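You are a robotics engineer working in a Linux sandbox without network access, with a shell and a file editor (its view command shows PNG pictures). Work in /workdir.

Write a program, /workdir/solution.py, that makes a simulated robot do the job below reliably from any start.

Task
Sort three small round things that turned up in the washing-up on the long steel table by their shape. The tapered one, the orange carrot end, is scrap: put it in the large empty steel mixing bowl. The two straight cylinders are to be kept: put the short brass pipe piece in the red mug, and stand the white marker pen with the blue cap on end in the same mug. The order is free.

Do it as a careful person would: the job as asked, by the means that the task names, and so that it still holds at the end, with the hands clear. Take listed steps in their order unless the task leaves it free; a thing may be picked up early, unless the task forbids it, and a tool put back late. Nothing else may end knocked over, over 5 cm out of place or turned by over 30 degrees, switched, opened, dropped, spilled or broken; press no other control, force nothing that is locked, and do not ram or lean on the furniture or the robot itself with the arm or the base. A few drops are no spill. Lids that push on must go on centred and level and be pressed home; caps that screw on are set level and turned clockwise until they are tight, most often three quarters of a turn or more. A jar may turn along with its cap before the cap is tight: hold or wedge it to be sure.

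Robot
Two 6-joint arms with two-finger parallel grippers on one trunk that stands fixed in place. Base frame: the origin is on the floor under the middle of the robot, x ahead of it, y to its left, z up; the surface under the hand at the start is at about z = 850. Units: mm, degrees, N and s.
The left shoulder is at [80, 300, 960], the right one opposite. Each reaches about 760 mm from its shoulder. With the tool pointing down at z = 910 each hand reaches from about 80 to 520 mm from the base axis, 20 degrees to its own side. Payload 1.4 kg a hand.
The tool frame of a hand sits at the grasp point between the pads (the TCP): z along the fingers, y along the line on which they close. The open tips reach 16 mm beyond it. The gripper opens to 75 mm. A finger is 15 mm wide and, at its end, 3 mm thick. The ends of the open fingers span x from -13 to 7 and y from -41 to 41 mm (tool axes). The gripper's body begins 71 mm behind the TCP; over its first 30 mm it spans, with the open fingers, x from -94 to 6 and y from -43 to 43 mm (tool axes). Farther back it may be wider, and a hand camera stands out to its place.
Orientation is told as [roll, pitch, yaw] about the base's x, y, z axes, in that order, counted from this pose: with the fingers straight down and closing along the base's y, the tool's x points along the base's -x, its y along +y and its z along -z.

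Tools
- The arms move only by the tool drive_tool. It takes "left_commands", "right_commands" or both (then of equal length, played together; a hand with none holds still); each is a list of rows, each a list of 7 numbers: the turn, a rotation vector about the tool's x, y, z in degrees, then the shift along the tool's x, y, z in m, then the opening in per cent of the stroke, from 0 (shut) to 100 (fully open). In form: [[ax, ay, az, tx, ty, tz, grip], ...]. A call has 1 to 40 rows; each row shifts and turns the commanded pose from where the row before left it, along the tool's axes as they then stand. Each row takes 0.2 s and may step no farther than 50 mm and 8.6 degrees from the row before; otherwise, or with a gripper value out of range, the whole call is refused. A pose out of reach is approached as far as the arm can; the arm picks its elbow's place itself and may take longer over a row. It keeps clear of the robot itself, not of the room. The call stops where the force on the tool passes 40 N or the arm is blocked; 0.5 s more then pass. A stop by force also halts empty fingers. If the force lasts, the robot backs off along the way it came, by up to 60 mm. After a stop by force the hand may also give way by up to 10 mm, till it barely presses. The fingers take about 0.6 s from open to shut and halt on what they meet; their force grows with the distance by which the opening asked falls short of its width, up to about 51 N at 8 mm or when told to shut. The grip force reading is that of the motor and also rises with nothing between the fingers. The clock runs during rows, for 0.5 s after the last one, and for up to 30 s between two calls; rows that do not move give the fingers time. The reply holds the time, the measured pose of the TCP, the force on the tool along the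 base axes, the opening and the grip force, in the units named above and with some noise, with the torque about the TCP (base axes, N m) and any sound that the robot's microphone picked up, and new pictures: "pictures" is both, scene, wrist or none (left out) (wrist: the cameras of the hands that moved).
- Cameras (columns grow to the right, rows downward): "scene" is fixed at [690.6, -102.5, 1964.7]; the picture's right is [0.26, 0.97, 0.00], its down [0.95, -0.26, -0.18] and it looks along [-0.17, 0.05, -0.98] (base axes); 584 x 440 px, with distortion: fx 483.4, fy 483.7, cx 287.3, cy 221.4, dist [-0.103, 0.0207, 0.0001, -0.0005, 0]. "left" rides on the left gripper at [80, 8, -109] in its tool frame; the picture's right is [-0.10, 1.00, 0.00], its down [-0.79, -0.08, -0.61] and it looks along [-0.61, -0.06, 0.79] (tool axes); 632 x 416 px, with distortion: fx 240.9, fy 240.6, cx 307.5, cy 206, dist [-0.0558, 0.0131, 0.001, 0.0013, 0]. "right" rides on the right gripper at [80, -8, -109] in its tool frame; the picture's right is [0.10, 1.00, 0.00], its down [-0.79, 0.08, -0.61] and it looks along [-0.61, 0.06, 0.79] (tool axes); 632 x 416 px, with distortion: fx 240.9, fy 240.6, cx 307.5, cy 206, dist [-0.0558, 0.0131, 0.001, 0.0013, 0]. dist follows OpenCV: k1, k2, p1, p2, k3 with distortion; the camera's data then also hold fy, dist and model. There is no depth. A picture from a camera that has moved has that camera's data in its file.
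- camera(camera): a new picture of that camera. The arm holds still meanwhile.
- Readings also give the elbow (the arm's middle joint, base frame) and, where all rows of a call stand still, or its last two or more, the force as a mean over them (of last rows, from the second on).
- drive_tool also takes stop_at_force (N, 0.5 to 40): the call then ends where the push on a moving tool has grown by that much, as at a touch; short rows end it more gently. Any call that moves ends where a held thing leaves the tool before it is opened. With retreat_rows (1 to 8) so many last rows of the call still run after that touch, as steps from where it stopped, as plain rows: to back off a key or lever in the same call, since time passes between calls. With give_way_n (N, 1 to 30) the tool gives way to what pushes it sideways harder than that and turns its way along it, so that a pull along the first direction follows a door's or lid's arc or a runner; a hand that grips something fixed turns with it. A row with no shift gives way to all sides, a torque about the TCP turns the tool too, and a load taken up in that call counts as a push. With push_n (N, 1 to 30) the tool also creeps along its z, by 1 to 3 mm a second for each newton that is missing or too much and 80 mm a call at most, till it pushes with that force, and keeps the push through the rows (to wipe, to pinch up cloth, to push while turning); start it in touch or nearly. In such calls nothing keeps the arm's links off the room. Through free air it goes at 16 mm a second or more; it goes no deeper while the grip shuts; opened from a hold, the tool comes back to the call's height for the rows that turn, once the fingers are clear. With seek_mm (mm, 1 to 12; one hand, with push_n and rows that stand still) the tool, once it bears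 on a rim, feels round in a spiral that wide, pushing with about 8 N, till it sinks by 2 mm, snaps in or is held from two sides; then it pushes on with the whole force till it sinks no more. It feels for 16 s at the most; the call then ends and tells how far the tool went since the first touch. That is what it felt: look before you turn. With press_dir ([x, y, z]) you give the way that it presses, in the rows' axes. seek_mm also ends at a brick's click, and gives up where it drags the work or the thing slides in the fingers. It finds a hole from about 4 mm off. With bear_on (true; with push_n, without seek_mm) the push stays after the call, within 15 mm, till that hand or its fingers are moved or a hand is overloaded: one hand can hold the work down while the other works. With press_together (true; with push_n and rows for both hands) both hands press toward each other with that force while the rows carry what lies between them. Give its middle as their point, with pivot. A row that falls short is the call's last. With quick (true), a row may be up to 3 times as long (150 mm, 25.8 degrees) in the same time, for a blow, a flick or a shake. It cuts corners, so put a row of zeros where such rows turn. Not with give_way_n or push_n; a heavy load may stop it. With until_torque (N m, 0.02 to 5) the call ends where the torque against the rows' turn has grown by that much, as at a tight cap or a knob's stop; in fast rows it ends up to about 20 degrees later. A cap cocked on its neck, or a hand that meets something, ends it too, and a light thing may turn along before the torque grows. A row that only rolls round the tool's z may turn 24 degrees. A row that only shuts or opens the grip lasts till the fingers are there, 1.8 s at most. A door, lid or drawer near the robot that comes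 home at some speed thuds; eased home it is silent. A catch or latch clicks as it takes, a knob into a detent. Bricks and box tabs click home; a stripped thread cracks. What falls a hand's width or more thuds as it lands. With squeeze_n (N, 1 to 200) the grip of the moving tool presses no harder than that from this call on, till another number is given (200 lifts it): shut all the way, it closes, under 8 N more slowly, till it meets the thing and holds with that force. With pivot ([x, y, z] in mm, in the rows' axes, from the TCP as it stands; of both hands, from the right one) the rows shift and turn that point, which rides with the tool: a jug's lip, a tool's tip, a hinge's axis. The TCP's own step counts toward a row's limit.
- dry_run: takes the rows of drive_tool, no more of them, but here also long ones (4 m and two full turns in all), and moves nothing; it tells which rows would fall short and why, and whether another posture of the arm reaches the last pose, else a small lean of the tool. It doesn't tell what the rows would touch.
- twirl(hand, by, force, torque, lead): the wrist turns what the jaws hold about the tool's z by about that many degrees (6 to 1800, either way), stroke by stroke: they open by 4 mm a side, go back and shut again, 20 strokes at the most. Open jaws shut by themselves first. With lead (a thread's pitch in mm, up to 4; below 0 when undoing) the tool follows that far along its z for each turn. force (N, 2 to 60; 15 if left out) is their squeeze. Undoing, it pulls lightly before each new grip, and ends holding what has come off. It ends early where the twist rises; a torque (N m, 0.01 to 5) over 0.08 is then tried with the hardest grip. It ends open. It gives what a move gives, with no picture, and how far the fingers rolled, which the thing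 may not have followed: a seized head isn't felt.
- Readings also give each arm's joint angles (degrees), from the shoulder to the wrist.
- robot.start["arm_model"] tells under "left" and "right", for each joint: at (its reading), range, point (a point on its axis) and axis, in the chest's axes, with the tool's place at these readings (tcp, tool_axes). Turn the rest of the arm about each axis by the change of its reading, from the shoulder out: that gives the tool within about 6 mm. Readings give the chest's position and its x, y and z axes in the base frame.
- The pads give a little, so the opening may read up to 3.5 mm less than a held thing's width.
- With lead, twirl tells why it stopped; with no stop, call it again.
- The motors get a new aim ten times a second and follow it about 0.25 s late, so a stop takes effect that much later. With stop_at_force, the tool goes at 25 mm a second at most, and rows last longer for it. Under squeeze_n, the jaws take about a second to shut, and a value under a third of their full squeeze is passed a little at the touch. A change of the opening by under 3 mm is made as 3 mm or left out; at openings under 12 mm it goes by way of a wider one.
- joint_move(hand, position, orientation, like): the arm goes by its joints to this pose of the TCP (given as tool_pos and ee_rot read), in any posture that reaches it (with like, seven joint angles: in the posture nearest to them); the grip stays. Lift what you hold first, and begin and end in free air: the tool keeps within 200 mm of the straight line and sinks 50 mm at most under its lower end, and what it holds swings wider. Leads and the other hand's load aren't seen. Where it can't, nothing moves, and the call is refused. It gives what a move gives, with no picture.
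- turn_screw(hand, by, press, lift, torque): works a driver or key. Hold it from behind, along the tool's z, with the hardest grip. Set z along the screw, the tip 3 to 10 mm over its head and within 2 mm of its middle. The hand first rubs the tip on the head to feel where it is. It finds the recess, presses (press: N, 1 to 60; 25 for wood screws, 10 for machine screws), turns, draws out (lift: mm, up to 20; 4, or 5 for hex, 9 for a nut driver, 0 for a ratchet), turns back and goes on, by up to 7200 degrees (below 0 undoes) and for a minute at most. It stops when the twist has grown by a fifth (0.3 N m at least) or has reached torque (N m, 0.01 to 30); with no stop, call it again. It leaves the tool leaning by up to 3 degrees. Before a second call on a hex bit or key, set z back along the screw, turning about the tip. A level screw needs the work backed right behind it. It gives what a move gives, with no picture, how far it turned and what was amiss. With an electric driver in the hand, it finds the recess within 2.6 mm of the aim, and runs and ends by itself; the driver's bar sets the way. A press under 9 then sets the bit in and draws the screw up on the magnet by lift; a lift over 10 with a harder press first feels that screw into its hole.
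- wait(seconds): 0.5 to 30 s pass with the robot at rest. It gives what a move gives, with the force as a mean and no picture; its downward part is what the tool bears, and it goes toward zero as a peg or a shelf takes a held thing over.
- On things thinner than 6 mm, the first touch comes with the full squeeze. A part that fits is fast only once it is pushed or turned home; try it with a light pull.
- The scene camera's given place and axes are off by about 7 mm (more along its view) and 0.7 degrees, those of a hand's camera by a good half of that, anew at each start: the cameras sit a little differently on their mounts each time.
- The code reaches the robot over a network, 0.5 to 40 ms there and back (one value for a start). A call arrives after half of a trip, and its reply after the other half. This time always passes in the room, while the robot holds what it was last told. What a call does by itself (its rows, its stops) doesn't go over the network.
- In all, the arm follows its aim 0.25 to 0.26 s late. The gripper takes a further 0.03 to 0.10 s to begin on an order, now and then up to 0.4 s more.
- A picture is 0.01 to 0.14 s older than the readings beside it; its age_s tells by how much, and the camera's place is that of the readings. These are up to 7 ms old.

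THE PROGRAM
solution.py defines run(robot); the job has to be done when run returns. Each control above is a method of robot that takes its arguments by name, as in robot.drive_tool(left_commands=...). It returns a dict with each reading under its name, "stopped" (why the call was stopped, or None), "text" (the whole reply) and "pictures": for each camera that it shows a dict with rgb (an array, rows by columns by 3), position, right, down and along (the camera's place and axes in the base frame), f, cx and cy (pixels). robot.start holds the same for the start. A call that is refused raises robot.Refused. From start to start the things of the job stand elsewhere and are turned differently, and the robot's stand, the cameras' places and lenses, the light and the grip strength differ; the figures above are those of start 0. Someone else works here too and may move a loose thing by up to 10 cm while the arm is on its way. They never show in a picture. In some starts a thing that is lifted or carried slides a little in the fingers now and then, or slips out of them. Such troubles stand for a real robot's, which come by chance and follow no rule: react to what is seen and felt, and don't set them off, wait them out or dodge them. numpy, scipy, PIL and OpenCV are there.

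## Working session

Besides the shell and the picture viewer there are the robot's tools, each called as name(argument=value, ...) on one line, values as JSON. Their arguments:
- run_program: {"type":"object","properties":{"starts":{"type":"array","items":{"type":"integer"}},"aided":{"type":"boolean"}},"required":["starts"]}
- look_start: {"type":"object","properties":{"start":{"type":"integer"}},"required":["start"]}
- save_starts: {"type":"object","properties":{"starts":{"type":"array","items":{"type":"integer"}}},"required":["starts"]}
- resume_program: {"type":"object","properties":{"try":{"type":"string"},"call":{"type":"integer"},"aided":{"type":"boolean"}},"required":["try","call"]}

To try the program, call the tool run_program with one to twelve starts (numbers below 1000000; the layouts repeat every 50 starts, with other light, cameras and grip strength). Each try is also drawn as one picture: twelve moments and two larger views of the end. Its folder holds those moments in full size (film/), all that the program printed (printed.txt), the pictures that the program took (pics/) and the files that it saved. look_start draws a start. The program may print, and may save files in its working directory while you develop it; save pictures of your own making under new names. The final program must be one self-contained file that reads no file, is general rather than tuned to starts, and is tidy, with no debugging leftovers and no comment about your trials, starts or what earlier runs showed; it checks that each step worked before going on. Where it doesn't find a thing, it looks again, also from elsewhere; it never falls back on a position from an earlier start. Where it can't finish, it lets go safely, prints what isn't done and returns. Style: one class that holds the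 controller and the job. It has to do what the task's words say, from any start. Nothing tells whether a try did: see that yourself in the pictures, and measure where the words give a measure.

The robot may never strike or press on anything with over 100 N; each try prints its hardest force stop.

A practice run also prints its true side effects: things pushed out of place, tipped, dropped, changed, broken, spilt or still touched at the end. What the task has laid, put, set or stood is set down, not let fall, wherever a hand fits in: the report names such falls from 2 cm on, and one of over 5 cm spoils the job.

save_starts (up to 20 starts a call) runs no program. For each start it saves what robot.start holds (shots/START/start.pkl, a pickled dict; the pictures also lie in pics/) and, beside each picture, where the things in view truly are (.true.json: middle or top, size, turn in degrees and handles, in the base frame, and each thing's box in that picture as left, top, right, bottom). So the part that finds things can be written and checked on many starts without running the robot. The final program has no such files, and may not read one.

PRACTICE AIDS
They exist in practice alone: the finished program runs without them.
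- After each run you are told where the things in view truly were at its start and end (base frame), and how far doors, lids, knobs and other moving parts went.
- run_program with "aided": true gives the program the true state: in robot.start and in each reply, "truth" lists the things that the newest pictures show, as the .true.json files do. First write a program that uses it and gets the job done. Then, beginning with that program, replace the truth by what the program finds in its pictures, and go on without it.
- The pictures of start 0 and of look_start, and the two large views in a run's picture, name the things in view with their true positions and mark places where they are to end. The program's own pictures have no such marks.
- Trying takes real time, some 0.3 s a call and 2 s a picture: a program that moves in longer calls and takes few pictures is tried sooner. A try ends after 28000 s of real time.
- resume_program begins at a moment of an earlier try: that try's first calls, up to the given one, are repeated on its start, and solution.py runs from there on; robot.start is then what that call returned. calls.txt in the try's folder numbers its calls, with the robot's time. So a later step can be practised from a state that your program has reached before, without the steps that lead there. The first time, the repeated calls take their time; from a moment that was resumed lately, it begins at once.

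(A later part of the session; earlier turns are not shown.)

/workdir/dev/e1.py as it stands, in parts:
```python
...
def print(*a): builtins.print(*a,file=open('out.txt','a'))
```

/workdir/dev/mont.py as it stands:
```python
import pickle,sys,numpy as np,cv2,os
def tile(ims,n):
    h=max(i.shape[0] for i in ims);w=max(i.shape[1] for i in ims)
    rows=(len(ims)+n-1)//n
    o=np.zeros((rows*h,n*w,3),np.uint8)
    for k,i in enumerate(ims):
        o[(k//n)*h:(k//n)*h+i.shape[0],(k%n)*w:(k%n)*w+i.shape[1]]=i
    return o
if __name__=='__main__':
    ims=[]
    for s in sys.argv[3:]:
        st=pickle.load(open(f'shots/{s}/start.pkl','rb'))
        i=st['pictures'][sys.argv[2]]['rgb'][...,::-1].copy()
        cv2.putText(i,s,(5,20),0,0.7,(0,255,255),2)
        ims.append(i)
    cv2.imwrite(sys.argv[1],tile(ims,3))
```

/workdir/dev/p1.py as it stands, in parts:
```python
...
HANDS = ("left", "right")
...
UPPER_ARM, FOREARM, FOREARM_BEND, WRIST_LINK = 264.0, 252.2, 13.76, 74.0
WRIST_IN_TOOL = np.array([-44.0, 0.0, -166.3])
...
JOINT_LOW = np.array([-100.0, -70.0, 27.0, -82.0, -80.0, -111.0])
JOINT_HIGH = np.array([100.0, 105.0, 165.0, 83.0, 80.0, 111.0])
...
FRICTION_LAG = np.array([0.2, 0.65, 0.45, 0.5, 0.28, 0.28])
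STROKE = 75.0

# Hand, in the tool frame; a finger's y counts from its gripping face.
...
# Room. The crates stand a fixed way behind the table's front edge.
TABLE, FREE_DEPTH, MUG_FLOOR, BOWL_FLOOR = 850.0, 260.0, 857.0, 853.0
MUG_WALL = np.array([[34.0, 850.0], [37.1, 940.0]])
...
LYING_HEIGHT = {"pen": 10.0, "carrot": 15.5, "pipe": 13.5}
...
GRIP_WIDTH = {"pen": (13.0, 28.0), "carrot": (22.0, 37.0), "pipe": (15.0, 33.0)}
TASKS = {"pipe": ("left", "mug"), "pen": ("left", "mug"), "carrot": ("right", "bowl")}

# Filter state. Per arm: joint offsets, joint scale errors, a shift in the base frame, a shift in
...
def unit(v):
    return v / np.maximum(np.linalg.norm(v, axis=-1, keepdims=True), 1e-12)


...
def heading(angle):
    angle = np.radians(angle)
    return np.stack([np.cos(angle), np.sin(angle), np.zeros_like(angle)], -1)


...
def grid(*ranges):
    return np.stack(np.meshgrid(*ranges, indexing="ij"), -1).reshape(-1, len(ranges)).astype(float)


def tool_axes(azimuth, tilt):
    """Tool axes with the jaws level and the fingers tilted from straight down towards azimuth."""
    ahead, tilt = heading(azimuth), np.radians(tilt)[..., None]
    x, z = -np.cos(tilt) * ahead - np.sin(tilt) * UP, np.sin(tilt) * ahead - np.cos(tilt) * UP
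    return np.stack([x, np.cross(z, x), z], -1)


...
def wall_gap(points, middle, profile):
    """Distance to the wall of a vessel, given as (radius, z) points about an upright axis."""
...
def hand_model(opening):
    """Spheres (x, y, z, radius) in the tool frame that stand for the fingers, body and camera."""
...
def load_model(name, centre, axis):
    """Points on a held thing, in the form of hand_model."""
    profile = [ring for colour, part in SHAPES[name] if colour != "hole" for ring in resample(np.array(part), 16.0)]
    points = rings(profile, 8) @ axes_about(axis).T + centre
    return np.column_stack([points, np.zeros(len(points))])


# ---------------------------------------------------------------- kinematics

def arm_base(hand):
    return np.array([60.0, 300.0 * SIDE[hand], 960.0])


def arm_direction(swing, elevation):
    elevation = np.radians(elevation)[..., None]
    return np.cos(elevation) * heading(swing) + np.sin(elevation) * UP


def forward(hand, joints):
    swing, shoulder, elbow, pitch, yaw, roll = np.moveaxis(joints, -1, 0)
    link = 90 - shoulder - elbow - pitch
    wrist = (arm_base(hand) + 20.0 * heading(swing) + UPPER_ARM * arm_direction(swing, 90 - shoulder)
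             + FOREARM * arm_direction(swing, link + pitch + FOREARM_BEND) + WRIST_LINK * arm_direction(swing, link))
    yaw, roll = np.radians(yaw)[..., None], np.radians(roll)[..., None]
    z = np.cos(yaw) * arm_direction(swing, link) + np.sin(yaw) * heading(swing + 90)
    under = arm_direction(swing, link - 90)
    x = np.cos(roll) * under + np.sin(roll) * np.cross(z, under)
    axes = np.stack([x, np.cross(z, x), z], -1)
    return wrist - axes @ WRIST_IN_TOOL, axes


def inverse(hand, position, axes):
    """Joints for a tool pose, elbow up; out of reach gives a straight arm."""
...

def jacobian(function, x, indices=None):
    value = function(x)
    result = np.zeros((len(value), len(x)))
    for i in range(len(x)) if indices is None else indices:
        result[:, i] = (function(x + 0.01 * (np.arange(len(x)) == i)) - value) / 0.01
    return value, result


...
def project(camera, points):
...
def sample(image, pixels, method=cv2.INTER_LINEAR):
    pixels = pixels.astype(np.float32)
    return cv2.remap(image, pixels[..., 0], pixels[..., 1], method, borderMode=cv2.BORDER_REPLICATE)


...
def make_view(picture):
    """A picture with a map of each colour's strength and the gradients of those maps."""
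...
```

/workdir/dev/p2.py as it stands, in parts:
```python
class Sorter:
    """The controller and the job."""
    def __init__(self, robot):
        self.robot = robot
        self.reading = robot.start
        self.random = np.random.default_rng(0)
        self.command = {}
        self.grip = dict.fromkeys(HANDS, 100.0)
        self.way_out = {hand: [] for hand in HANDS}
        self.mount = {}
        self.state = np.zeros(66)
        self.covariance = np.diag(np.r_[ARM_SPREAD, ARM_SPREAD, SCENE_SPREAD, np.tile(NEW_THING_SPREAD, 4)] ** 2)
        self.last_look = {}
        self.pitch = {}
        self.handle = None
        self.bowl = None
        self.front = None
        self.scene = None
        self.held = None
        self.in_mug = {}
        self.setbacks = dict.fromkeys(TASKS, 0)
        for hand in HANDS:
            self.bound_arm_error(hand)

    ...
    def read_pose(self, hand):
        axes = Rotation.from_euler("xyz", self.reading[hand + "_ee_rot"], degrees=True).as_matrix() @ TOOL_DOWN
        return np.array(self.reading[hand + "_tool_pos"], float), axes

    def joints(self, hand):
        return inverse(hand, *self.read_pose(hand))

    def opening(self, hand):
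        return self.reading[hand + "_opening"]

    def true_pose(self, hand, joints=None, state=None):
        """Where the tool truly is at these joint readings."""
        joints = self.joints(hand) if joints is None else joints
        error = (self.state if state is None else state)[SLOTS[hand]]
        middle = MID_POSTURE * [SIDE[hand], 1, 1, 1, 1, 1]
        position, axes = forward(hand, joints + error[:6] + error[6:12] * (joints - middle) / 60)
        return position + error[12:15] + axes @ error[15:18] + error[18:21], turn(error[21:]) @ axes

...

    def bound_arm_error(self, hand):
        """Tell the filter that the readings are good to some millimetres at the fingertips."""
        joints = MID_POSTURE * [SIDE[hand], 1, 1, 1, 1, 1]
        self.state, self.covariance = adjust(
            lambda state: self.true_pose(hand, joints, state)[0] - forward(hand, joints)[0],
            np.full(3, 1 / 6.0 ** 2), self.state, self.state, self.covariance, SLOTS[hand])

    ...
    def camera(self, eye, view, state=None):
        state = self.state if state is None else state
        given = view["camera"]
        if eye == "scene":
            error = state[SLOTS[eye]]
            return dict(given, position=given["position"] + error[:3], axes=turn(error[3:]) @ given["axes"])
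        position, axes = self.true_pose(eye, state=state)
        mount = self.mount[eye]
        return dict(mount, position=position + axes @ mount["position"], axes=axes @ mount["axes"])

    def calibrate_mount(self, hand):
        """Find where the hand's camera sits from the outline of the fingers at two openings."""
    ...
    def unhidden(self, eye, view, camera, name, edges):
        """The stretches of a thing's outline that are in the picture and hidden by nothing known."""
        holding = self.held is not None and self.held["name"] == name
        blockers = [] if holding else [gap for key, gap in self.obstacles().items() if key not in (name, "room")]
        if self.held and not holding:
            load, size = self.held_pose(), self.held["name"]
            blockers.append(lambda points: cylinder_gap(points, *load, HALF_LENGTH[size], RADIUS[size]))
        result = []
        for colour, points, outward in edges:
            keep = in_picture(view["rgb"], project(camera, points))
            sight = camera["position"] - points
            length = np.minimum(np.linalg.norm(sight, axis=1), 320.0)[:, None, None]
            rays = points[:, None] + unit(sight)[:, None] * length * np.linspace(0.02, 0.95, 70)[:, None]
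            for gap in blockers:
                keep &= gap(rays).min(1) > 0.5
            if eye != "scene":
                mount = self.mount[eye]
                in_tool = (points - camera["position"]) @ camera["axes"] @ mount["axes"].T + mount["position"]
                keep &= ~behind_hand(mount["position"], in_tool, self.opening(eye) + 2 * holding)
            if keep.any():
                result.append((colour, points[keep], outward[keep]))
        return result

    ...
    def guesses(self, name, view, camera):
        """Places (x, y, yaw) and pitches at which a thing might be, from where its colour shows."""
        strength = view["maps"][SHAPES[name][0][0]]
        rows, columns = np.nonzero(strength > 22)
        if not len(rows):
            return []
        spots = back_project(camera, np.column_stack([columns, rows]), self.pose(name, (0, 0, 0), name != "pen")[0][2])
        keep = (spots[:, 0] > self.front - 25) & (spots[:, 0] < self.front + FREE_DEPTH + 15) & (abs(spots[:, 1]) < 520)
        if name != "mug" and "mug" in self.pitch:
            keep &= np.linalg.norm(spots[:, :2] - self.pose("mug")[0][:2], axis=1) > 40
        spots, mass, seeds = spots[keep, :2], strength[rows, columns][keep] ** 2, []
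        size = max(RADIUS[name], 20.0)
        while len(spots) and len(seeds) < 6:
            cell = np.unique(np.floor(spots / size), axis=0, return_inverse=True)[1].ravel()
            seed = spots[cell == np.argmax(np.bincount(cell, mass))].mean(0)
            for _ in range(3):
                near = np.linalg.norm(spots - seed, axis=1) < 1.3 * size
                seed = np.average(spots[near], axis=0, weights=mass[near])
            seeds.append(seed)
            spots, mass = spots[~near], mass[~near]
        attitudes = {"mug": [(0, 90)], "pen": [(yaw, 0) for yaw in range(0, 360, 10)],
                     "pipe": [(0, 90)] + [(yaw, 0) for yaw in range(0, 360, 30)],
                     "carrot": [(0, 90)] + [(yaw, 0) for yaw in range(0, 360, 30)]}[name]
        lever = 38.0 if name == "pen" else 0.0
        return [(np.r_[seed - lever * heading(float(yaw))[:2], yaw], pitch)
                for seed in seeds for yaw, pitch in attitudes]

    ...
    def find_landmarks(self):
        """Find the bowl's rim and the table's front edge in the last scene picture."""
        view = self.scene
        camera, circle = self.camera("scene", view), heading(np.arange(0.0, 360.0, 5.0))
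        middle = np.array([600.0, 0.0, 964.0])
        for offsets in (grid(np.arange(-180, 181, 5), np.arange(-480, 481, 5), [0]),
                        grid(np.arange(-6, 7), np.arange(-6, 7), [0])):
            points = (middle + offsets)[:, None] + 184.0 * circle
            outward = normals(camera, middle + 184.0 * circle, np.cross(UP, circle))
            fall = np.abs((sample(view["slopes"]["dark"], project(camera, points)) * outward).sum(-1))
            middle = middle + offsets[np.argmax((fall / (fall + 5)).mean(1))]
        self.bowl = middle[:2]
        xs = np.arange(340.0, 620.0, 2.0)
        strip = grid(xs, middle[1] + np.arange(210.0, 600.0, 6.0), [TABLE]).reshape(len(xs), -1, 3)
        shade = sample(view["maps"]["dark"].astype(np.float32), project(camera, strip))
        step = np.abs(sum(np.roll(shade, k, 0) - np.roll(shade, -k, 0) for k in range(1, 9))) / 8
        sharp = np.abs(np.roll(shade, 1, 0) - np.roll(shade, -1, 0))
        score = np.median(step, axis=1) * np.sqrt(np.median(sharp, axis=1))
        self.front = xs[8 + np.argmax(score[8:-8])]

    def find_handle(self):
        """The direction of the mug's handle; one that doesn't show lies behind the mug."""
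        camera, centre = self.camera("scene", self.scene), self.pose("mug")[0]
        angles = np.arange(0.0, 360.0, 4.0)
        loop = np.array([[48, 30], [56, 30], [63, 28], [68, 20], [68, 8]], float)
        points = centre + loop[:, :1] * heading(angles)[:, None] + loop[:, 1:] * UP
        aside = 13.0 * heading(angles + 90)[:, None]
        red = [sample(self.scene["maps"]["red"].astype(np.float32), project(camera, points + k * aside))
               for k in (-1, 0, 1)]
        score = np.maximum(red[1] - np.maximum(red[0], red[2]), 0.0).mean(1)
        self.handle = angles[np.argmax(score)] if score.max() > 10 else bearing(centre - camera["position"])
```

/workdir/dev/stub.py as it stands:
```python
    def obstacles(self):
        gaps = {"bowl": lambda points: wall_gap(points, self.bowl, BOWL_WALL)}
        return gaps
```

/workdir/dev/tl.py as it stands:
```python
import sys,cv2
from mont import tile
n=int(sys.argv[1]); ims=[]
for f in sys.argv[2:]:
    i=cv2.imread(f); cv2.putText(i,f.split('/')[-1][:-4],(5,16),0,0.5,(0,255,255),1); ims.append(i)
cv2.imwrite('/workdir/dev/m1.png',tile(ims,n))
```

```bash
cd /workdir/dev; cat stub.py; cat tscene.py; cat data.py; cat base.py
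```

```text
    def obstacles(self):
        gaps = {"bowl": lambda points: wall_gap(points, self.bowl, BOWL_WALL)}
        return gaps
import pickle,json,os,time,sys,numpy as np
exec(open('p1.py').read()+open('p2.py').read()+open('stub.py').read())
from data import truthpos
np.set_printoptions(precision=0,suppress=True,linewidth=170)
class Rb: pass
for s in sorted(map(int,os.listdir('../shots'))):
    st=pickle.load(open(f'../shots/{s}/start.pkl','rb')); rb=Rb(); rb.start=st; S=Sorter(rb)
    T=truthpos({t['name']:t for c in ('scene','left') for t in json.load(open(f'../shots/{s}/pics/000_{c}.true.json'))['things']})
    t0=time.time(); S.scene=make_view(st['pictures']['scene']); S.find_landmarks()
    line=f"{s} bowl {S.bowl-T['bowl'][0][:2]} front {S.front-S.bowl[0]:.0f}"
    for n in SHAPES:
        f=S.search(n,'scene',S.scene)
        if not f: line+=f' {n} NONE'; continue
        S.place_anew(n,*f[1:]); sh,sc,_=S.match(n,'scene',S.scene,S.pose(n),1.)
        line+=f" {n} {f[1][:2]-T[n][0][:2]} {f[0]:.2f}/{sc:.2f}"+(f" y{(f[1][2]-T[n][2]['yaw']+180)%360-180:.0f}" if n=='pen' else '' if f[2] else ' LYING')
    S.find_handle(); print(line,f"h{(S.handle-T['mug'][2]['yaw']+180)%360-180:.0f} {time.time()-t0:.1f}s")
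from base import *
def views(run):
    L=pickle.load(open(f'/workdir/runs/{run}/log.pkl','rb')); T={}; out=[]
    for i,(n,k,r) in enumerate(L):
        if 'left_tool_pos' in r: last=r
        for t in r.get('truth',[]) or []: T[t['name']]=t
        for c,p in (r.get('pictures') or {}).items():
            out.append(dict(i=i,cam=c,pic=p,T=dict(T),read=last))
    return out
def truthpos(T):
    o={}
    for n,k in (('carrot end','carrot'),('brass nipple','pipe'),('mug','mug'),('marker pen','pen'),('large mixing bowl','bowl')):
        if n not in T: continue
        t=T[n]; c=np.array(t['centre']); a=np.radians(t['yaw']); d=np.array([np.cos(a),np.sin(a),0])
        if k=='mug': c=c-17*d
        o[k]=(c,d,t)
    return o
import pickle
import numpy as np
import cv2
from scipy.spatial.transform import Rotation as Rot
R0 = np.diag([-1.0, 1.0, -1.0])
def rpy2R(r): return Rot.from_euler('xyz', r, degrees=True).as_matrix() @ R0
def R2rpy(R): return Rot.from_matrix(R @ R0).as_euler('xyz', degrees=True)
def rv(v): return Rot.from_rotvec(np.radians(v)).as_matrix()
def unit(v): v=np.asarray(v,float); return v/np.linalg.norm(v)
def fk(m, q):
    R=np.eye(3); t=np.zeros(3); pts=[]
    for a,p,q0,qi in zip(m['axis'],m['point'],m['at'],q):
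        p=np.array(p); pts.append(R@p+t+[0,0,960])
        Ri=rv(np.array(a)*(qi-q0)); t=t+R@(p-Ri@p); R=R@Ri
    return R@np.array(m['tcp'])+t+[0,0,960], R@np.array(m['tool_axes']).T, pts
def toolR(az,tilt,roll=0):
    return rv([0,0,az])@rv([0,-tilt,0])@R0@rv([0,0,roll])
class Dev:
    def __init__(s,robot):
        s.r=robot; s.last=robot.start; s.log=[('start',{},robot.start)]
    def call(s,name,**k):
        try: r=getattr(s.r,name)(**k)
        except s.r.Refused as e:
            print('REFUSED',name,e); return None
        s.log.append((name,k,r))
        if 'left_tool_pos' in r: s.last=r
        if r.get('stopped'): print('STOPPED',r['stopped'])
        return r
    def pose(s,h): return np.array(s.last[h+'_tool_pos']),rpy2R(s.last[h+'_ee_rot'])
    def rel(s,h,p0,Ra,p1,Rb,grip=100,step=30,ang=6,hold=0,**k):
        w=Rot.from_matrix(Ra.T@Rb).as_rotvec(degrees=True)
        n=int(max(1,np.ceil(np.linalg.norm(p1-p0)/step),np.ceil(np.linalg.norm(w)/ang)))
        rows=[]
        for i in range(n):
            Ri=Ra@rv(w*i/n)
            rows.append([*map(float,w/n),*map(float,Ri.T@(p1-p0)/n/1000),grip])
        rows+=[[0,0,0,0,0,0,grip]]*hold
        return s.call('drive_tool',**{h+'_commands':rows},**k)
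    def go(s,h,p,R=None,**k):
        p0,Ra=s.pose(h)
        if R is None: R=Ra
        p=np.array(p,float)
        r=s.rel(h,p0,Ra,p,R,**k); s.err(h,p,R); return r
    def jm(s,h,p,R):
        r=s.call('joint_move',hand=h,position=[float(x) for x in p],orientation=[float(x) for x in R2rpy(R)]); s.err(h,p,R,'jm'); return r
    def err(s,h,p,R,tag='go'):
        p1,R1=s.pose(h)
        print(tag,h,'t',s.last['time'],np.round(p),'err',np.round(p1-p,1),np.round(Rot.from_matrix(R1@R.T).as_rotvec(degrees=True),1),'F',s.last[h+'_ft_force'],'q',s.last[h+'_joint angles'])
    def save(s): pickle.dump(s.log,open('log.pkl','wb'))
L1,L2,L3=264.0,np.hypot(245,60),74.0
BEND=np.degrees(np.arctan2(60,245))
def ik(h,p,R):
    """returns q (…,6) in left-arm style, reach margin"""
    p=np.asarray(p,float); R=np.asarray(R,float)
    x,z=R[...,0],R[...,2]
    W=p-166.3*z-44*x-np.array([60,300 if h=='left' else -300,960])
    az=np.arctan2(W[...,1],W[...,0]); u=np.stack([np.cos(az),np.sin(az),0*az],-1); n=np.stack([-np.sin(az),np.cos(az),0*az],-1)
    zu=(z*u).sum(-1); zn=(z*n).sum(-1); el=np.arctan2(z[...,2],zu)
    r=np.hypot(W[...,0],W[...,1])-20-L3*np.cos(el); hh=W[...,2]-L3*np.sin(el)
    D=np.hypot(r,hh)
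    a1=np.arctan2(hh,r)+np.arccos(np.clip((L1**2+D**2-L2**2)/(2*L1*D),-1,1))
    a2=np.arctan2(hh-L1*np.sin(a1),r-L1*np.cos(a1))
    q2=90-np.degrees(a1); f=np.degrees(a2)-BEND; q3=np.degrees(a1)-f; q4=f-np.degrees(el)
    up=-np.sin(el)[...,None]*u+np.cos(el)[...,None]*np.array([0,0,1.])
    q5=np.degrees(np.arcsin(np.clip(zn,-1,1)))
    q6=np.degrees(np.arctan2((R[...,1]*up).sum(-1),-(x*up).sum(-1)))
    return np.stack([np.degrees(az),q2,q3,q4,q5,q6],-1),L1+L2-D
def proj(c,P):
    P=np.asarray(P,float)-c['position']; z=P@c['along']; x=P@c['right']/z; y=P@c['down']/z
    k1,k2,p1,p2,k3=c['dist']; r2=x*x+y*y; k=1+r2*(k1+r2*(k2+r2*k3))
    return np.stack([c['f']*(x*k+2*p1*x*y+p2*(r2+2*x*x))+c['cx'],c['fy']*(y*k+p1*(r2+2*y*y)+2*p2*x*y)+c['cy']],-1)
def rays(c,uv):
    uv=np.asarray(uv,float)
    K=np.array([[c['f'],0,c['cx']],[0,c['fy'],c['cy']],[0,0,1]])
    n=cv2.undistortPoints(uv.reshape(-1,1,2),K,np.array(c['dist'],float)).reshape(uv.shape)
    d=n[...,:1]*c['right']+n[...,1:]*c['down']+c['along']
    return d/np.linalg.norm(d,axis=-1,keepdims=True)
def fkq(h,q):
    q=np.radians(q); az,q2,q3,q4,q5,q6=np.moveaxis(q,-1,0); o=0*az
    u=np.stack([np.cos(az),np.sin(az),o],-1); n=np.stack([-np.sin(az),np.cos(az),o],-1); up=np.array([0,0,1.])
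    d=lambda a: np.cos(a)[...,None]*u+np.sin(a)[...,None]*up
    a1=np.pi/2-q2; f=a1-q3; el=f-q4
    W=np.array([60,300 if h=='left' else -300,960])+20*u+L1*d(a1)+L2*d(f+np.radians(BEND))+L3*d(el)
    z=np.cos(q5)[...,None]*d(el)+np.sin(q5)[...,None]*n; x0=-d(el+np.pi/2); y0=np.cross(z,x0)
    x=np.cos(q6)[...,None]*x0+np.sin(q6)[...,None]*y0
    return W+166.3*z+44*x,np.stack([x,np.cross(z,x),z],-1)
```

```bash
cd /workdir/dev && sed -i 's/self.pose(name, (0, 0, 0), name != "pen")\[0\]\[2\])/TABLE + LYING_HEIGHT.get(name, 46.0))/' p2.py && timeout 560 python3 tscene.py
```

```text
0 bowl [ 8. -1.] front -174 mug [ 9. -0.] 0.86/0.64 pen [13.  2.] 0.65/0.49 y-1 carrot [11.  1.] 0.93/0.74 pipe [11.  1.] 1.00/0.67 h0 1.0s
1 bowl [  0. -10.] front -76 mug [-2. -7.] 0.82/0.51 pen [-3. -8.] 0.91/0.67 y1 carrot [-1. -8.] 0.97/0.68 pipe [-2. -8.] 0.98/0.70 h0 0.8s
2 bowl [-7. -9.] front -111 mug [ -9. -10.] 0.95/0.55 pen [ -8. -11.] 0.96/0.75 y0 carrot [ -9. -10.] 0.92/0.74 pipe [ -9. -11.] 0.94/0.58 h1 0.8s
3 bowl [-1. -5.] front -127 mug [ 0. -3.] 0.72/0.53 pen [ 1. -1.] 0.83/0.69 y-0 carrot [-1. -3.] 0.92/0.77 pipe [-2. -2.] 0.95/0.67 h0 0.9s
4 bowl [ -6. -17.] front -114 mug [ -7. -11.] 0.97/0.62 pen [ -7. -10.] 0.95/0.71 y0 carrot [ -8. -13.] 0.92/0.79 pipe [ -8. -12.] 0.95/0.62 h0 0.8s
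5 bowl [ 7. -1.] front -115 mug [ 1. -2.] 0.81/0.61 pen [ 5. -1.] 0.82/0.65 y0 carrot [-0. -0.] 0.87/0.74 pipe [ 4. -2.] 0.98/0.65 h0 0.8s
6 bowl [5. 3.] front -113 mug [4. 7.] 0.96/0.62 pen [ 4. 10.] 0.85/0.66 y1 carrot [-1.  7.] 0.86/0.76 pipe [4. 7.] 0.98/0.61 h2 0.9s
7 bowl [-29.  11.] front -113 mug [-28.  12.] 0.84/0.53 pen [-31.  15.] 0.99/0.68 y0 carrot [-30.  14.] 1.00/0.71 pipe [-29.  15.] 0.95/0.70 h-2 0.9s
8 bowl [-9. 12.] front -107 mug [-7. 11.] 0.85/0.51 pen [-6. 13.] 0.99/0.77 y1 carrot [-6. 12.] 0.94/0.81 pipe [-7. 12.] 0.93/0.63 h0 0.9s
10 bowl [-8.  1.] front -106 mug [ -6. -11.] 0.87/0.51 pen [ -5. -14.] 0.97/0.77 y-0 carrot [ -5. -11.] 0.95/0.78 pipe [ -5. -11.] 0.91/0.64 h0 0.9s
11 bowl [6. 9.] front -114 mug [2. 8.] 0.92/0.53 pen [0. 5.] 0.76/0.71 y0 carrot [4. 8.] 0.91/0.80 pipe [3. 7.] 0.94/0.64 h-2 0.8s
12 bowl [3. 8.] front -121 mug [-7.  5.] 0.77/0.54 pen [-7. 10.] 0.54/0.43 y2 carrot [-6.  4.] 0.97/0.72 pipe [-6.  4.] 0.92/0.56 h0 0.7s
13 bowl [ 3. 25.] front -114 mug [-1. 18.] 0.87/0.62 pen [ 1. 19.] 0.71/0.62 y1 carrot [-1. 19.] 0.96/0.84 pipe [-1. 19.] 0.84/0.68 h2 0.9s
14 bowl [13. -2.] front -123 mug [14. -1.] 0.70/0.48 pen [12.  1.] 0.86/0.72 y0 carrot [13. -2.] 0.96/0.74 pipe [13. -2.] 1.00/0.64 h2 0.7s
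15 bowl [22. 11.] front -108 mug [22. 11.] 0.90/0.52 pen [21. 11.] 0.93/0.80 y0 carrot [23. 11.] 0.85/0.81 pipe [22. 11.] 0.84/0.58 h0 0.7s
16 bowl [-2.  7.] front -116 mug [-8.  7.] 0.93/0.53 pen [-9.  8.] 0.75/0.56 y-0 carrot [-7.  8.] 1.00/0.69 pipe [-7.  7.] 0.92/0.53 h-1 0.8s
17 bowl [-2.  6.] front -80 mug [-1.  7.] 0.83/0.57 pen [-2. 14.] 0.80/0.64 y-2 carrot [-1.  7.] 1.00/0.70 pipe [0. 7.] 0.91/0.65 h-1 0.8s
18 bowl [-1.  2.] front -113 mug [-2.  6.] 0.86/0.59 pen [-2.  8.] 0.99/0.74 y0 carrot [-3.  5.] 0.92/0.81 pipe [-3.  6.] 0.88/0.66 h-1 0.8s
19 bowl [ 7. -1.] front -111 mug [6. 1.] 0.95/0.59 pen [9. 3.] 0.69/0.53 y0 carrot [7. 1.] 0.94/0.72 pipe [7. 1.] 0.88/0.56 h1 0.8s
20 bowl [ 11. -14.] front -103 mug [ 14. -15.] 0.83/0.50 pen [ 16. -14.] 0.90/0.77 y0 carrot [ 14. -14.] 0.87/0.80 pipe [ 14. -15.] 0.96/0.65 h0 0.6s
21 bowl [ 6. -9.] front -112 mug [ 8. -7.] 0.91/0.57 pen [ 9. -3.] 0.96/0.76 y-0 carrot [ 5. -7.] 0.88/0.80 pipe [ 7. -5.] 0.94/0.63 h1 0.6s
22 bowl [1. 7.] front -113 mug [-4.  3.] 0.97/0.57 pen [-1.  5.] 0.72/0.69 y-1 carrot [-7.  1.] 0.86/0.61 pipe [-2.  4.] 0.99/0.57 h-3 0.7s
23 bowl [-1. 11.] front -111 mug [-2. 11.] 0.89/0.61 pen [-1. 13.] 0.97/0.77 y1 carrot [-1. 11.] 0.92/0.81 pipe [-1. 11.] 0.93/0.68 h3 0.8s
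24 bowl [1. 3.] front -113 mug [-2.  4.] 0.96/0.48 pen [-5.  5.] 0.96/0.73 y1 carrot [-2.  3.] 0.79/0.75 pipe [-2.  4.] 0.96/0.55 h0 0.7s
25 bowl [23. -2.] front -115 mug [22. -1.] 0.85/0.50 pen [25.  0.] 0.88/0.70 y0 carrot [21. -1.] 0.98/0.75 pipe [23. -0.] 0.93/0.60 h0 0.7s
26 bowl [4. 9.] front -118 mug [-3.  5.] 0.95/0.67 pen [-2.  3.] 0.97/0.78 y-0 carrot [-5.  6.] 0.75/0.79 pipe [-2.  6.] 0.96/0.66 h1 0.8s
27 bowl [13.  4.] front -119 mug [2. 2.] 0.96/0.61 pen [4. 3.] 0.97/0.68 y0 carrot [4. 1.] 0.84/0.75 pipe [4. 1.] 0.95/0.55 h-2 0.8s
28 bowl [ 2. -6.] front -108 mug [ 3. -5.] 0.79/0.54 pen [ 3. -5.] 0.61/0.56 y0 carrot [ 4. -5.] 0.97/0.81 pipe [ 4. -5.] 0.91/0.64 h-2 1.1s
29 bowl [  2. -11.] front -112 mug [ 2. -6.] 0.88/0.64 pen [ 4. -1.] 0.78/0.62 y0 carrot [ 1. -6.] 0.92/0.74 pipe [ 4. -5.] 0.97/0.67 h-1 0.8s
```

View /workdir/start0/pics/000_scene.png

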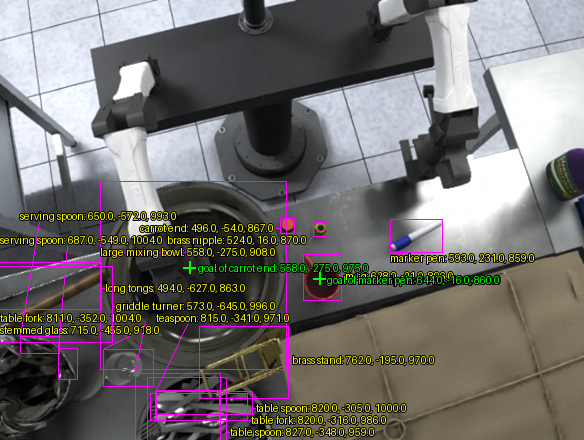

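```bash
cd /workdir/dev && python3 - <<'E'
s=open('p2.py').read()
a=s.index('        xs = np.arange(340.0, 620.0, 2.0)'); b=s.index('    def find_handle')
s=s[:a]+'''        xs, score = middle[0] + np.arange(-260.0, -70.0, 2.0), 1.0
        for offset in ([0.0, 0.0, TABLE], [FREE_DEPTH, 0.0, CRATE_TOP]):
            strip = grid(xs, middle[1] + np.arange(230.0, 600.0, 6.0), [0]).reshape(len(xs), -1, 3) + offset
            shade = 100 * np.log(sample(view["rgb"], project(camera, strip)) + 15)
            step = np.linalg.norm(sum(np.roll(shade, k, 0) - np.roll(shade, -k, 0) for k in range(1, 5)), axis=-1)
            score = score * np.convolve(np.median(step, axis=1), np.ones(5), "same")
        self.front = xs[7 + np.argmax(score[7:-7])]

'''+s[b:]
open('p2.py','w').write(s)
s=open('p1.py').read()
s=s.replace("TABLE, FREE_DEPTH, MUG_FLOOR, BOWL_FLOOR = 850.0, 260.0, 857.0, 853.0","TABLE, FREE_DEPTH, CRATE_TOP, MUG_FLOOR, BOWL_FLOOR = 850.0, 260.0, 1190.0, 857.0, 853.0")
open('p1.py','w').write(s)
E
cat > tland.py <<'E'
import pickle,json,os,time,sys,numpy as np
exec(open('p1.py').read()+open('p2.py').read()+open('stub.py').read())
class Rb: pass
o=[]
for s in sorted(map(int,os.listdir('../shots'))):
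    st=pickle.load(open(f'../shots/{s}/start.pkl','rb')); rb=Rb(); rb.start=st; S=Sorter(rb)
    S.scene=make_view(st['pictures']['scene']); S.find_landmarks(); o.append((s,int(S.front-S.bowl[0])))
print(o)
E
python3 tland.py; python3 tl.py 3 ../shots/{1,7,17,12,22,25}/pics/000_scene.png
```

```text
[(0, -108), (1, -94), (2, -110), (3, -108), (4, -114), (5, -108), (6, -112), (7, -106), (8, -102), (10, -100), (11, -108), (12, -104), (13, -110), (14, -104), (15, -104), (16, -114), (17, -88), (18, -112), (19, -106), (20, -98), (21, -134), (22, -108), (23, -106), (24, -108), (25, -112), (26, -116), (27, -114), (28, -104), (29, -110)]
```

View /workdir/dev/m1.png

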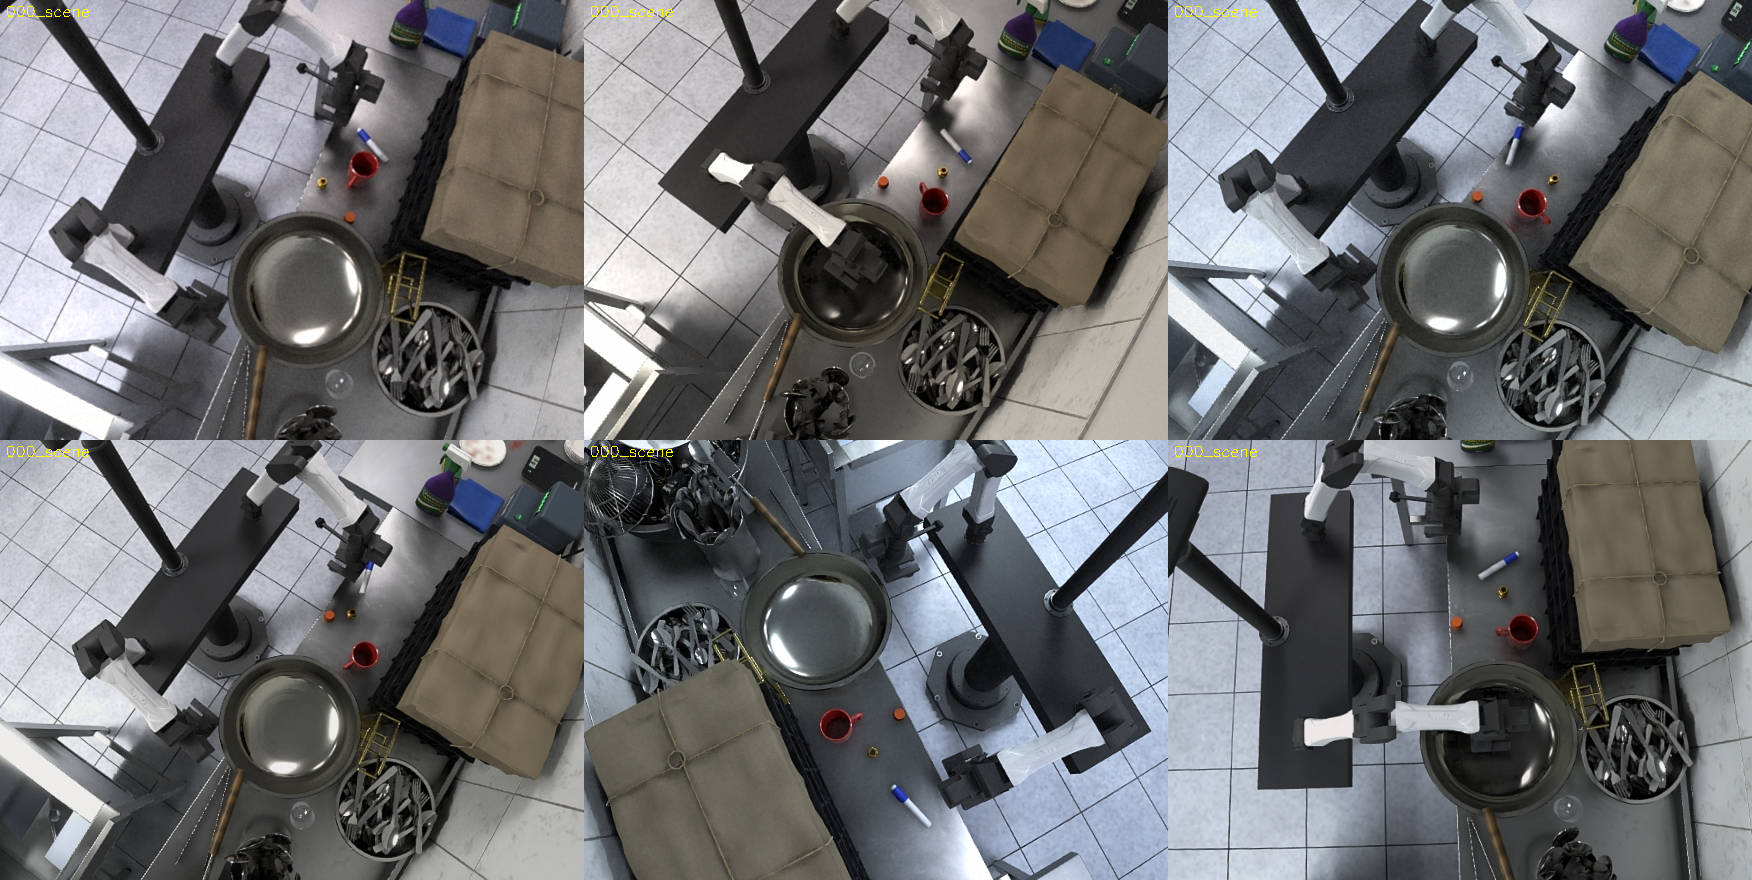

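```bash
cd /workdir/dev && python3 - <<'E'
s=open('p2.py').read()
s=s.replace("np.arange(-260.0, -70.0, 2.0), 1.0","np.arange(-260.0, 14.0 - BOWL_WALL[0, 0], 2.0), 1.0")
s=s.replace("for offset in ([0.0, 0.0, TABLE], [FREE_DEPTH, 0.0, CRATE_TOP]):","for offset, power in (([0.0, 0.0, TABLE], 1.0), ([FREE_DEPTH, 0.0, CRATE_TOP], 0.5)):")
s=s.replace('np.ones(5), "same")\n','np.ones(5), "same") ** power\n')
open('p2.py','w').write(s)
E
python3 tland.py
```

```text
[(0, -108), (1, -114), (2, -112), (3, -108), (4, -114), (5, -110), (6, -112), (7, -108), (8, -104), (10, -102), (11, -110), (12, -116), (13, -112), (14, -106), (15, -106), (16, -116), (17, -102), (18, -112), (19, -108), (20, -102), (21, -112), (22, -112), (23, -110), (24, -110), (25, -112), (26, -118), (27, -116), (28, -106), (29, -110)]
```

```bash
cd /workdir/dev && python3 - <<'E'
s=open('p1.py').read()
s=s.replace('''import cv2
import numpy''','''from functools import cache, partial

import cv2
import numpy''')
a=s.index('def forward(hand, joints):'); b=s.index('    yaw, roll = np.radians(yaw)')
s=s[:a]+'''def arm_line(hand, joints):
    """The places of the shoulder, the elbow and the two wrist joints."""
    swing, shoulder, elbow, pitch = np.moveaxis(joints, -1, 0)[:4]
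    links = [20.0 * heading(swing), UPPER_ARM * arm_direction(swing, 90 - shoulder),
             FOREARM * arm_direction(swing, 90 - shoulder - elbow + FOREARM_BEND),
             WRIST_LINK * arm_direction(swing, 90 - shoulder - elbow - pitch)]
    return arm_base(hand) + np.cumsum(np.stack(links, -2), -2)


def forward(hand, joints):
    swing, shoulder, elbow, pitch, yaw, roll = np.moveaxis(joints, -1, 0)
    link = 90 - shoulder - elbow - pitch
'''+s[b:]
s=s.replace("    return wrist - axes @ WRIST_IN_TOOL, axes\n","    return arm_line(hand, joints)[..., 3, :] - axes @ WRIST_IN_TOOL, axes\n")
s=s.replace('''STROKE = 75.0
''','''PARKED = np.array([35.0, -12.0, 98.0, 19.0, 0.0, 0.0])
LINK_SPHERES = np.array([[2, 2, 0, 0], [0, 4, 0, 0], [0, 3, 1, 0], [0, 2, 2, 0], [0, 1, 3, 0], [0, 0, 4, 0],
                         [0, 0, 2, 2]]) / 4
LINK_RADIUS, STROKE = 40.0, 75.0
''')
s=s.replace('''TASKS = {"pipe": ("left", "mug"), "pen": ("left", "mug"), "carrot": ("right", "bowl")}
''','''GOALS = {"pipe": "mug", "carrot": "bowl", "pen": "mug"}

# Plans. A clearance counts as enough from SAFE on and earns no more than ROOMY.
SAFE, ROOMY, TRAVEL_CLEARANCE = 6.0, 18.0, 30.0
AZIMUTHS = np.arange(-150.0, 151.0, 6.0)
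''')
s=s.replace('''def jacobian(''','''def joint_margins(joints):
    return np.minimum(joints - JOINT_LOW, JOINT_HIGH - joints)


def jacobian(''')
s=s.replace('''

# ---------------------------------------------------------------- kinematics''','''

def make_hold(name, upright, tilt, shift):
    """A thing's centre and axis in the tool frame when gripped so far above or beyond its centre."""
    axes = tool_axes(0.0, np.float64(tilt))
    if upright:
        pad = np.array([2.0, 0.0, 8.0] if name == "pipe" else [0.0, 0.0, 3.0])
        return pad - shift * axes[2], axes[2]
    pad = np.array([1.0, 0.0, 9.0])
    lowest_tip = ((hand_model(0.0)[:40, :3] - pad) @ axes[2]).min()
    return pad - shift * axes[0] - max(0.0, 3.0 - lowest_tip - LYING_HEIGHT[name]) * axes[2], axes[0]


def deepest_in_mug(model, centre):
    """How far ahead of the mug's axis a load's centre goes, and how high, to get lowest; model is in room axes."""
    options = grid(np.arange(0.0, 21.0, 2.0), [0.0], np.arange(0.0, 60.0, 2.0))
    points = model[:, :3] - [centre[0], centre[1], model[:, 2].min() - MUG_FLOOR] + options[:, None]
    gap = (wall_gap(points, (0.0, 0.0), MUG_WALL) - model[:, 3]).min(1).reshape(11, -1)
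    gap = np.minimum.accumulate(gap[:, ::-1], axis=1)[:, ::-1].ravel()
    return options[np.argmin(options[:, 2] - 0.1 * options[:, 0] + 100 * np.maximum(3.0 - gap, 0.0))]


# ---------------------------------------------------------------- kinematics''')
open('p1.py','w').write(s)

s=open('p2.py').read()
s=s.replace('''        self.command = {}
        self.grip = dict.fromkeys(HANDS, 100.0)
        self.way_out = {hand: [] for hand in HANDS}
''','''        self.command = {hand: self.read_pose(hand) for hand in HANDS}
        self.grip = dict.fromkeys(HANDS, 100.0)
        self.lag = {hand: np.outer([-1, 1], FRICTION_LAG) for hand in HANDS}
        self.rising = {hand: np.zeros(6, int) for hand in HANDS}
        self.way_out = {}
''')
s=s.replace("self.setbacks = dict.fromkeys(TASKS, 0)","self.setbacks = 0")
s=s.replace('''        blockers = [] if holding else [gap for key, gap in self.obstacles().items() if key not in (name, "room")]
''','''        blockers = [gap for key, gap in self.obstacles().items()
                    if not holding and key not in (name, "table", "surroundings")]
''')
s=s.replace('''            if eye != "scene":
                mount = self.mount[eye]
''','''            if eye == "scene":
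                for hand in HANDS:
                    spheres, radii = self.body(hand, self.joints(hand), hand_model(self.opening(hand)))
                    apart = np.linalg.norm(np.cross(spheres - points[:, None], unit(sight)[:, None]), axis=-1)
                    keep &= (apart - radii).min(1) > 8.0
            else:
                mount = self.mount[eye]
''')
s=s.replace('''    def bound_arm_error''','''    def body(self, hand, joints, model):
        """Centres and radii of spheres for a model in the tool frame and for the arm's links."""
        position, axes = self.true_pose(hand, joints)
        points = position[..., None, :] + model[:, :3] @ np.swapaxes(axes, -1, -2)
        return (np.concatenate([points, LINK_SPHERES @ arm_line(hand, joints)], -2),
                np.r_[model[:, 3], np.full(len(LINK_SPHERES), LINK_RADIUS)])

    def bound_arm_error''')
open('p2.py','w').write(s)
E
python3 - <<'E'
import numpy as np
exec(open('/workdir/dev/p1.py').read())
np.set_printoptions(precision=1,suppress=True)
print(inverse('left',np.array([371,518,1150.]),tool_axes(35.,np.float64(75))))
m=hand_model(20.); print(len(m)); print(m[:24])
for t in (-24,0,20,40,66): print(t, make_hold('pen',False,t,44), make_hold('pipe',True,t,15.5))
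for t in range(0,80,10):
    R=tool_axes(0.,np.float64(t)); c,a=make_hold('pipe',True,t,15.5)
    m=np.vstack([hand_model(26.),load_model('pipe',c,a)]); m[:,:3]=m[:,:3]@R.T
    print(t,deepest_in_mug(m,R@c))
E
```

```text
[ 35.  -24.  115.5  13.5  -0.    0. ]
156
[[  7.5  13.   15.    0. ]
 [  7.6  13.2  11.2   0. ]
 [  7.7  13.8   7.3   0. ]
 [  7.7  14.3   3.5   0. ]
 [  7.8  14.8  -0.4   0. ]
 [  7.9  15.3  -4.2   0. ]
 [  8.   15.8  -8.1   0. ]
 [  8.1  16.3 -11.9   0. ]
 [  8.1  17.  -15.7   0. ]
 [  8.2  18.5 -19.6   0. ]
 [  8.3  20.1 -23.4   0. ]
 [  8.4  21.6 -27.3   0. ]
 [  8.4  23.2 -31.1   0. ]
 [  8.5  24.7 -34.9   0. ]
 [  8.6  26.3 -38.8   0. ]
 [  8.7  27.8 -42.6   0. ]
 [  8.8  29.4 -46.5   0. ]
 [  8.8  30.9 -50.3   0. ]
 [  8.9  32.4 -54.2   0. ]
 [  9.   34.  -58.    0. ]
 [  2.   13.   16.    0. ]
 [ -2.9  13.   14.9   0. ]
 [ -6.6  13.1  12.    0. ]
 [ -9.8  13.6   8.1   0. ]]
-24 (array([41.2,  0. , 26.9]), array([-0.9,  0. , -0.4])) (array([-4.3,  0. , 22.2]), array([ 0.4, -0. , -0.9]))
0 (array([45.,  0.,  9.]), array([-1., -0.,  0.])) (array([ 2. ,  0. , 23.5]), array([-0.,  0., -1.]))
20 (array([42.6,  0. , -5.2]), array([-0.9, -0. ,  0.3])) (array([ 7.3,  0. , 22.6]), array([-0.3,  0. , -0.9]))
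40 (array([ 35.8,   0. , -17.9]), array([-0.8, -0. ,  0.6])) (array([12. ,  0. , 19.9]), array([-0.6,  0. , -0.8]))
66 (array([ 20.2,   0. , -30.6]), array([-0.4, -0. ,  0.9])) (array([16.2,  0. , 14.3]), array([-0.9,  0. , -0.4]))
0 [ 0.  0. 34.]
10 [ 0.  0. 24.]
20 [ 2.  0. 16.]
30 [10.  0. 16.]
40 [14.  0. 22.]
50 [14.  0. 30.]
60 [16.  0. 38.]
70 [16.  0. 46.]
```

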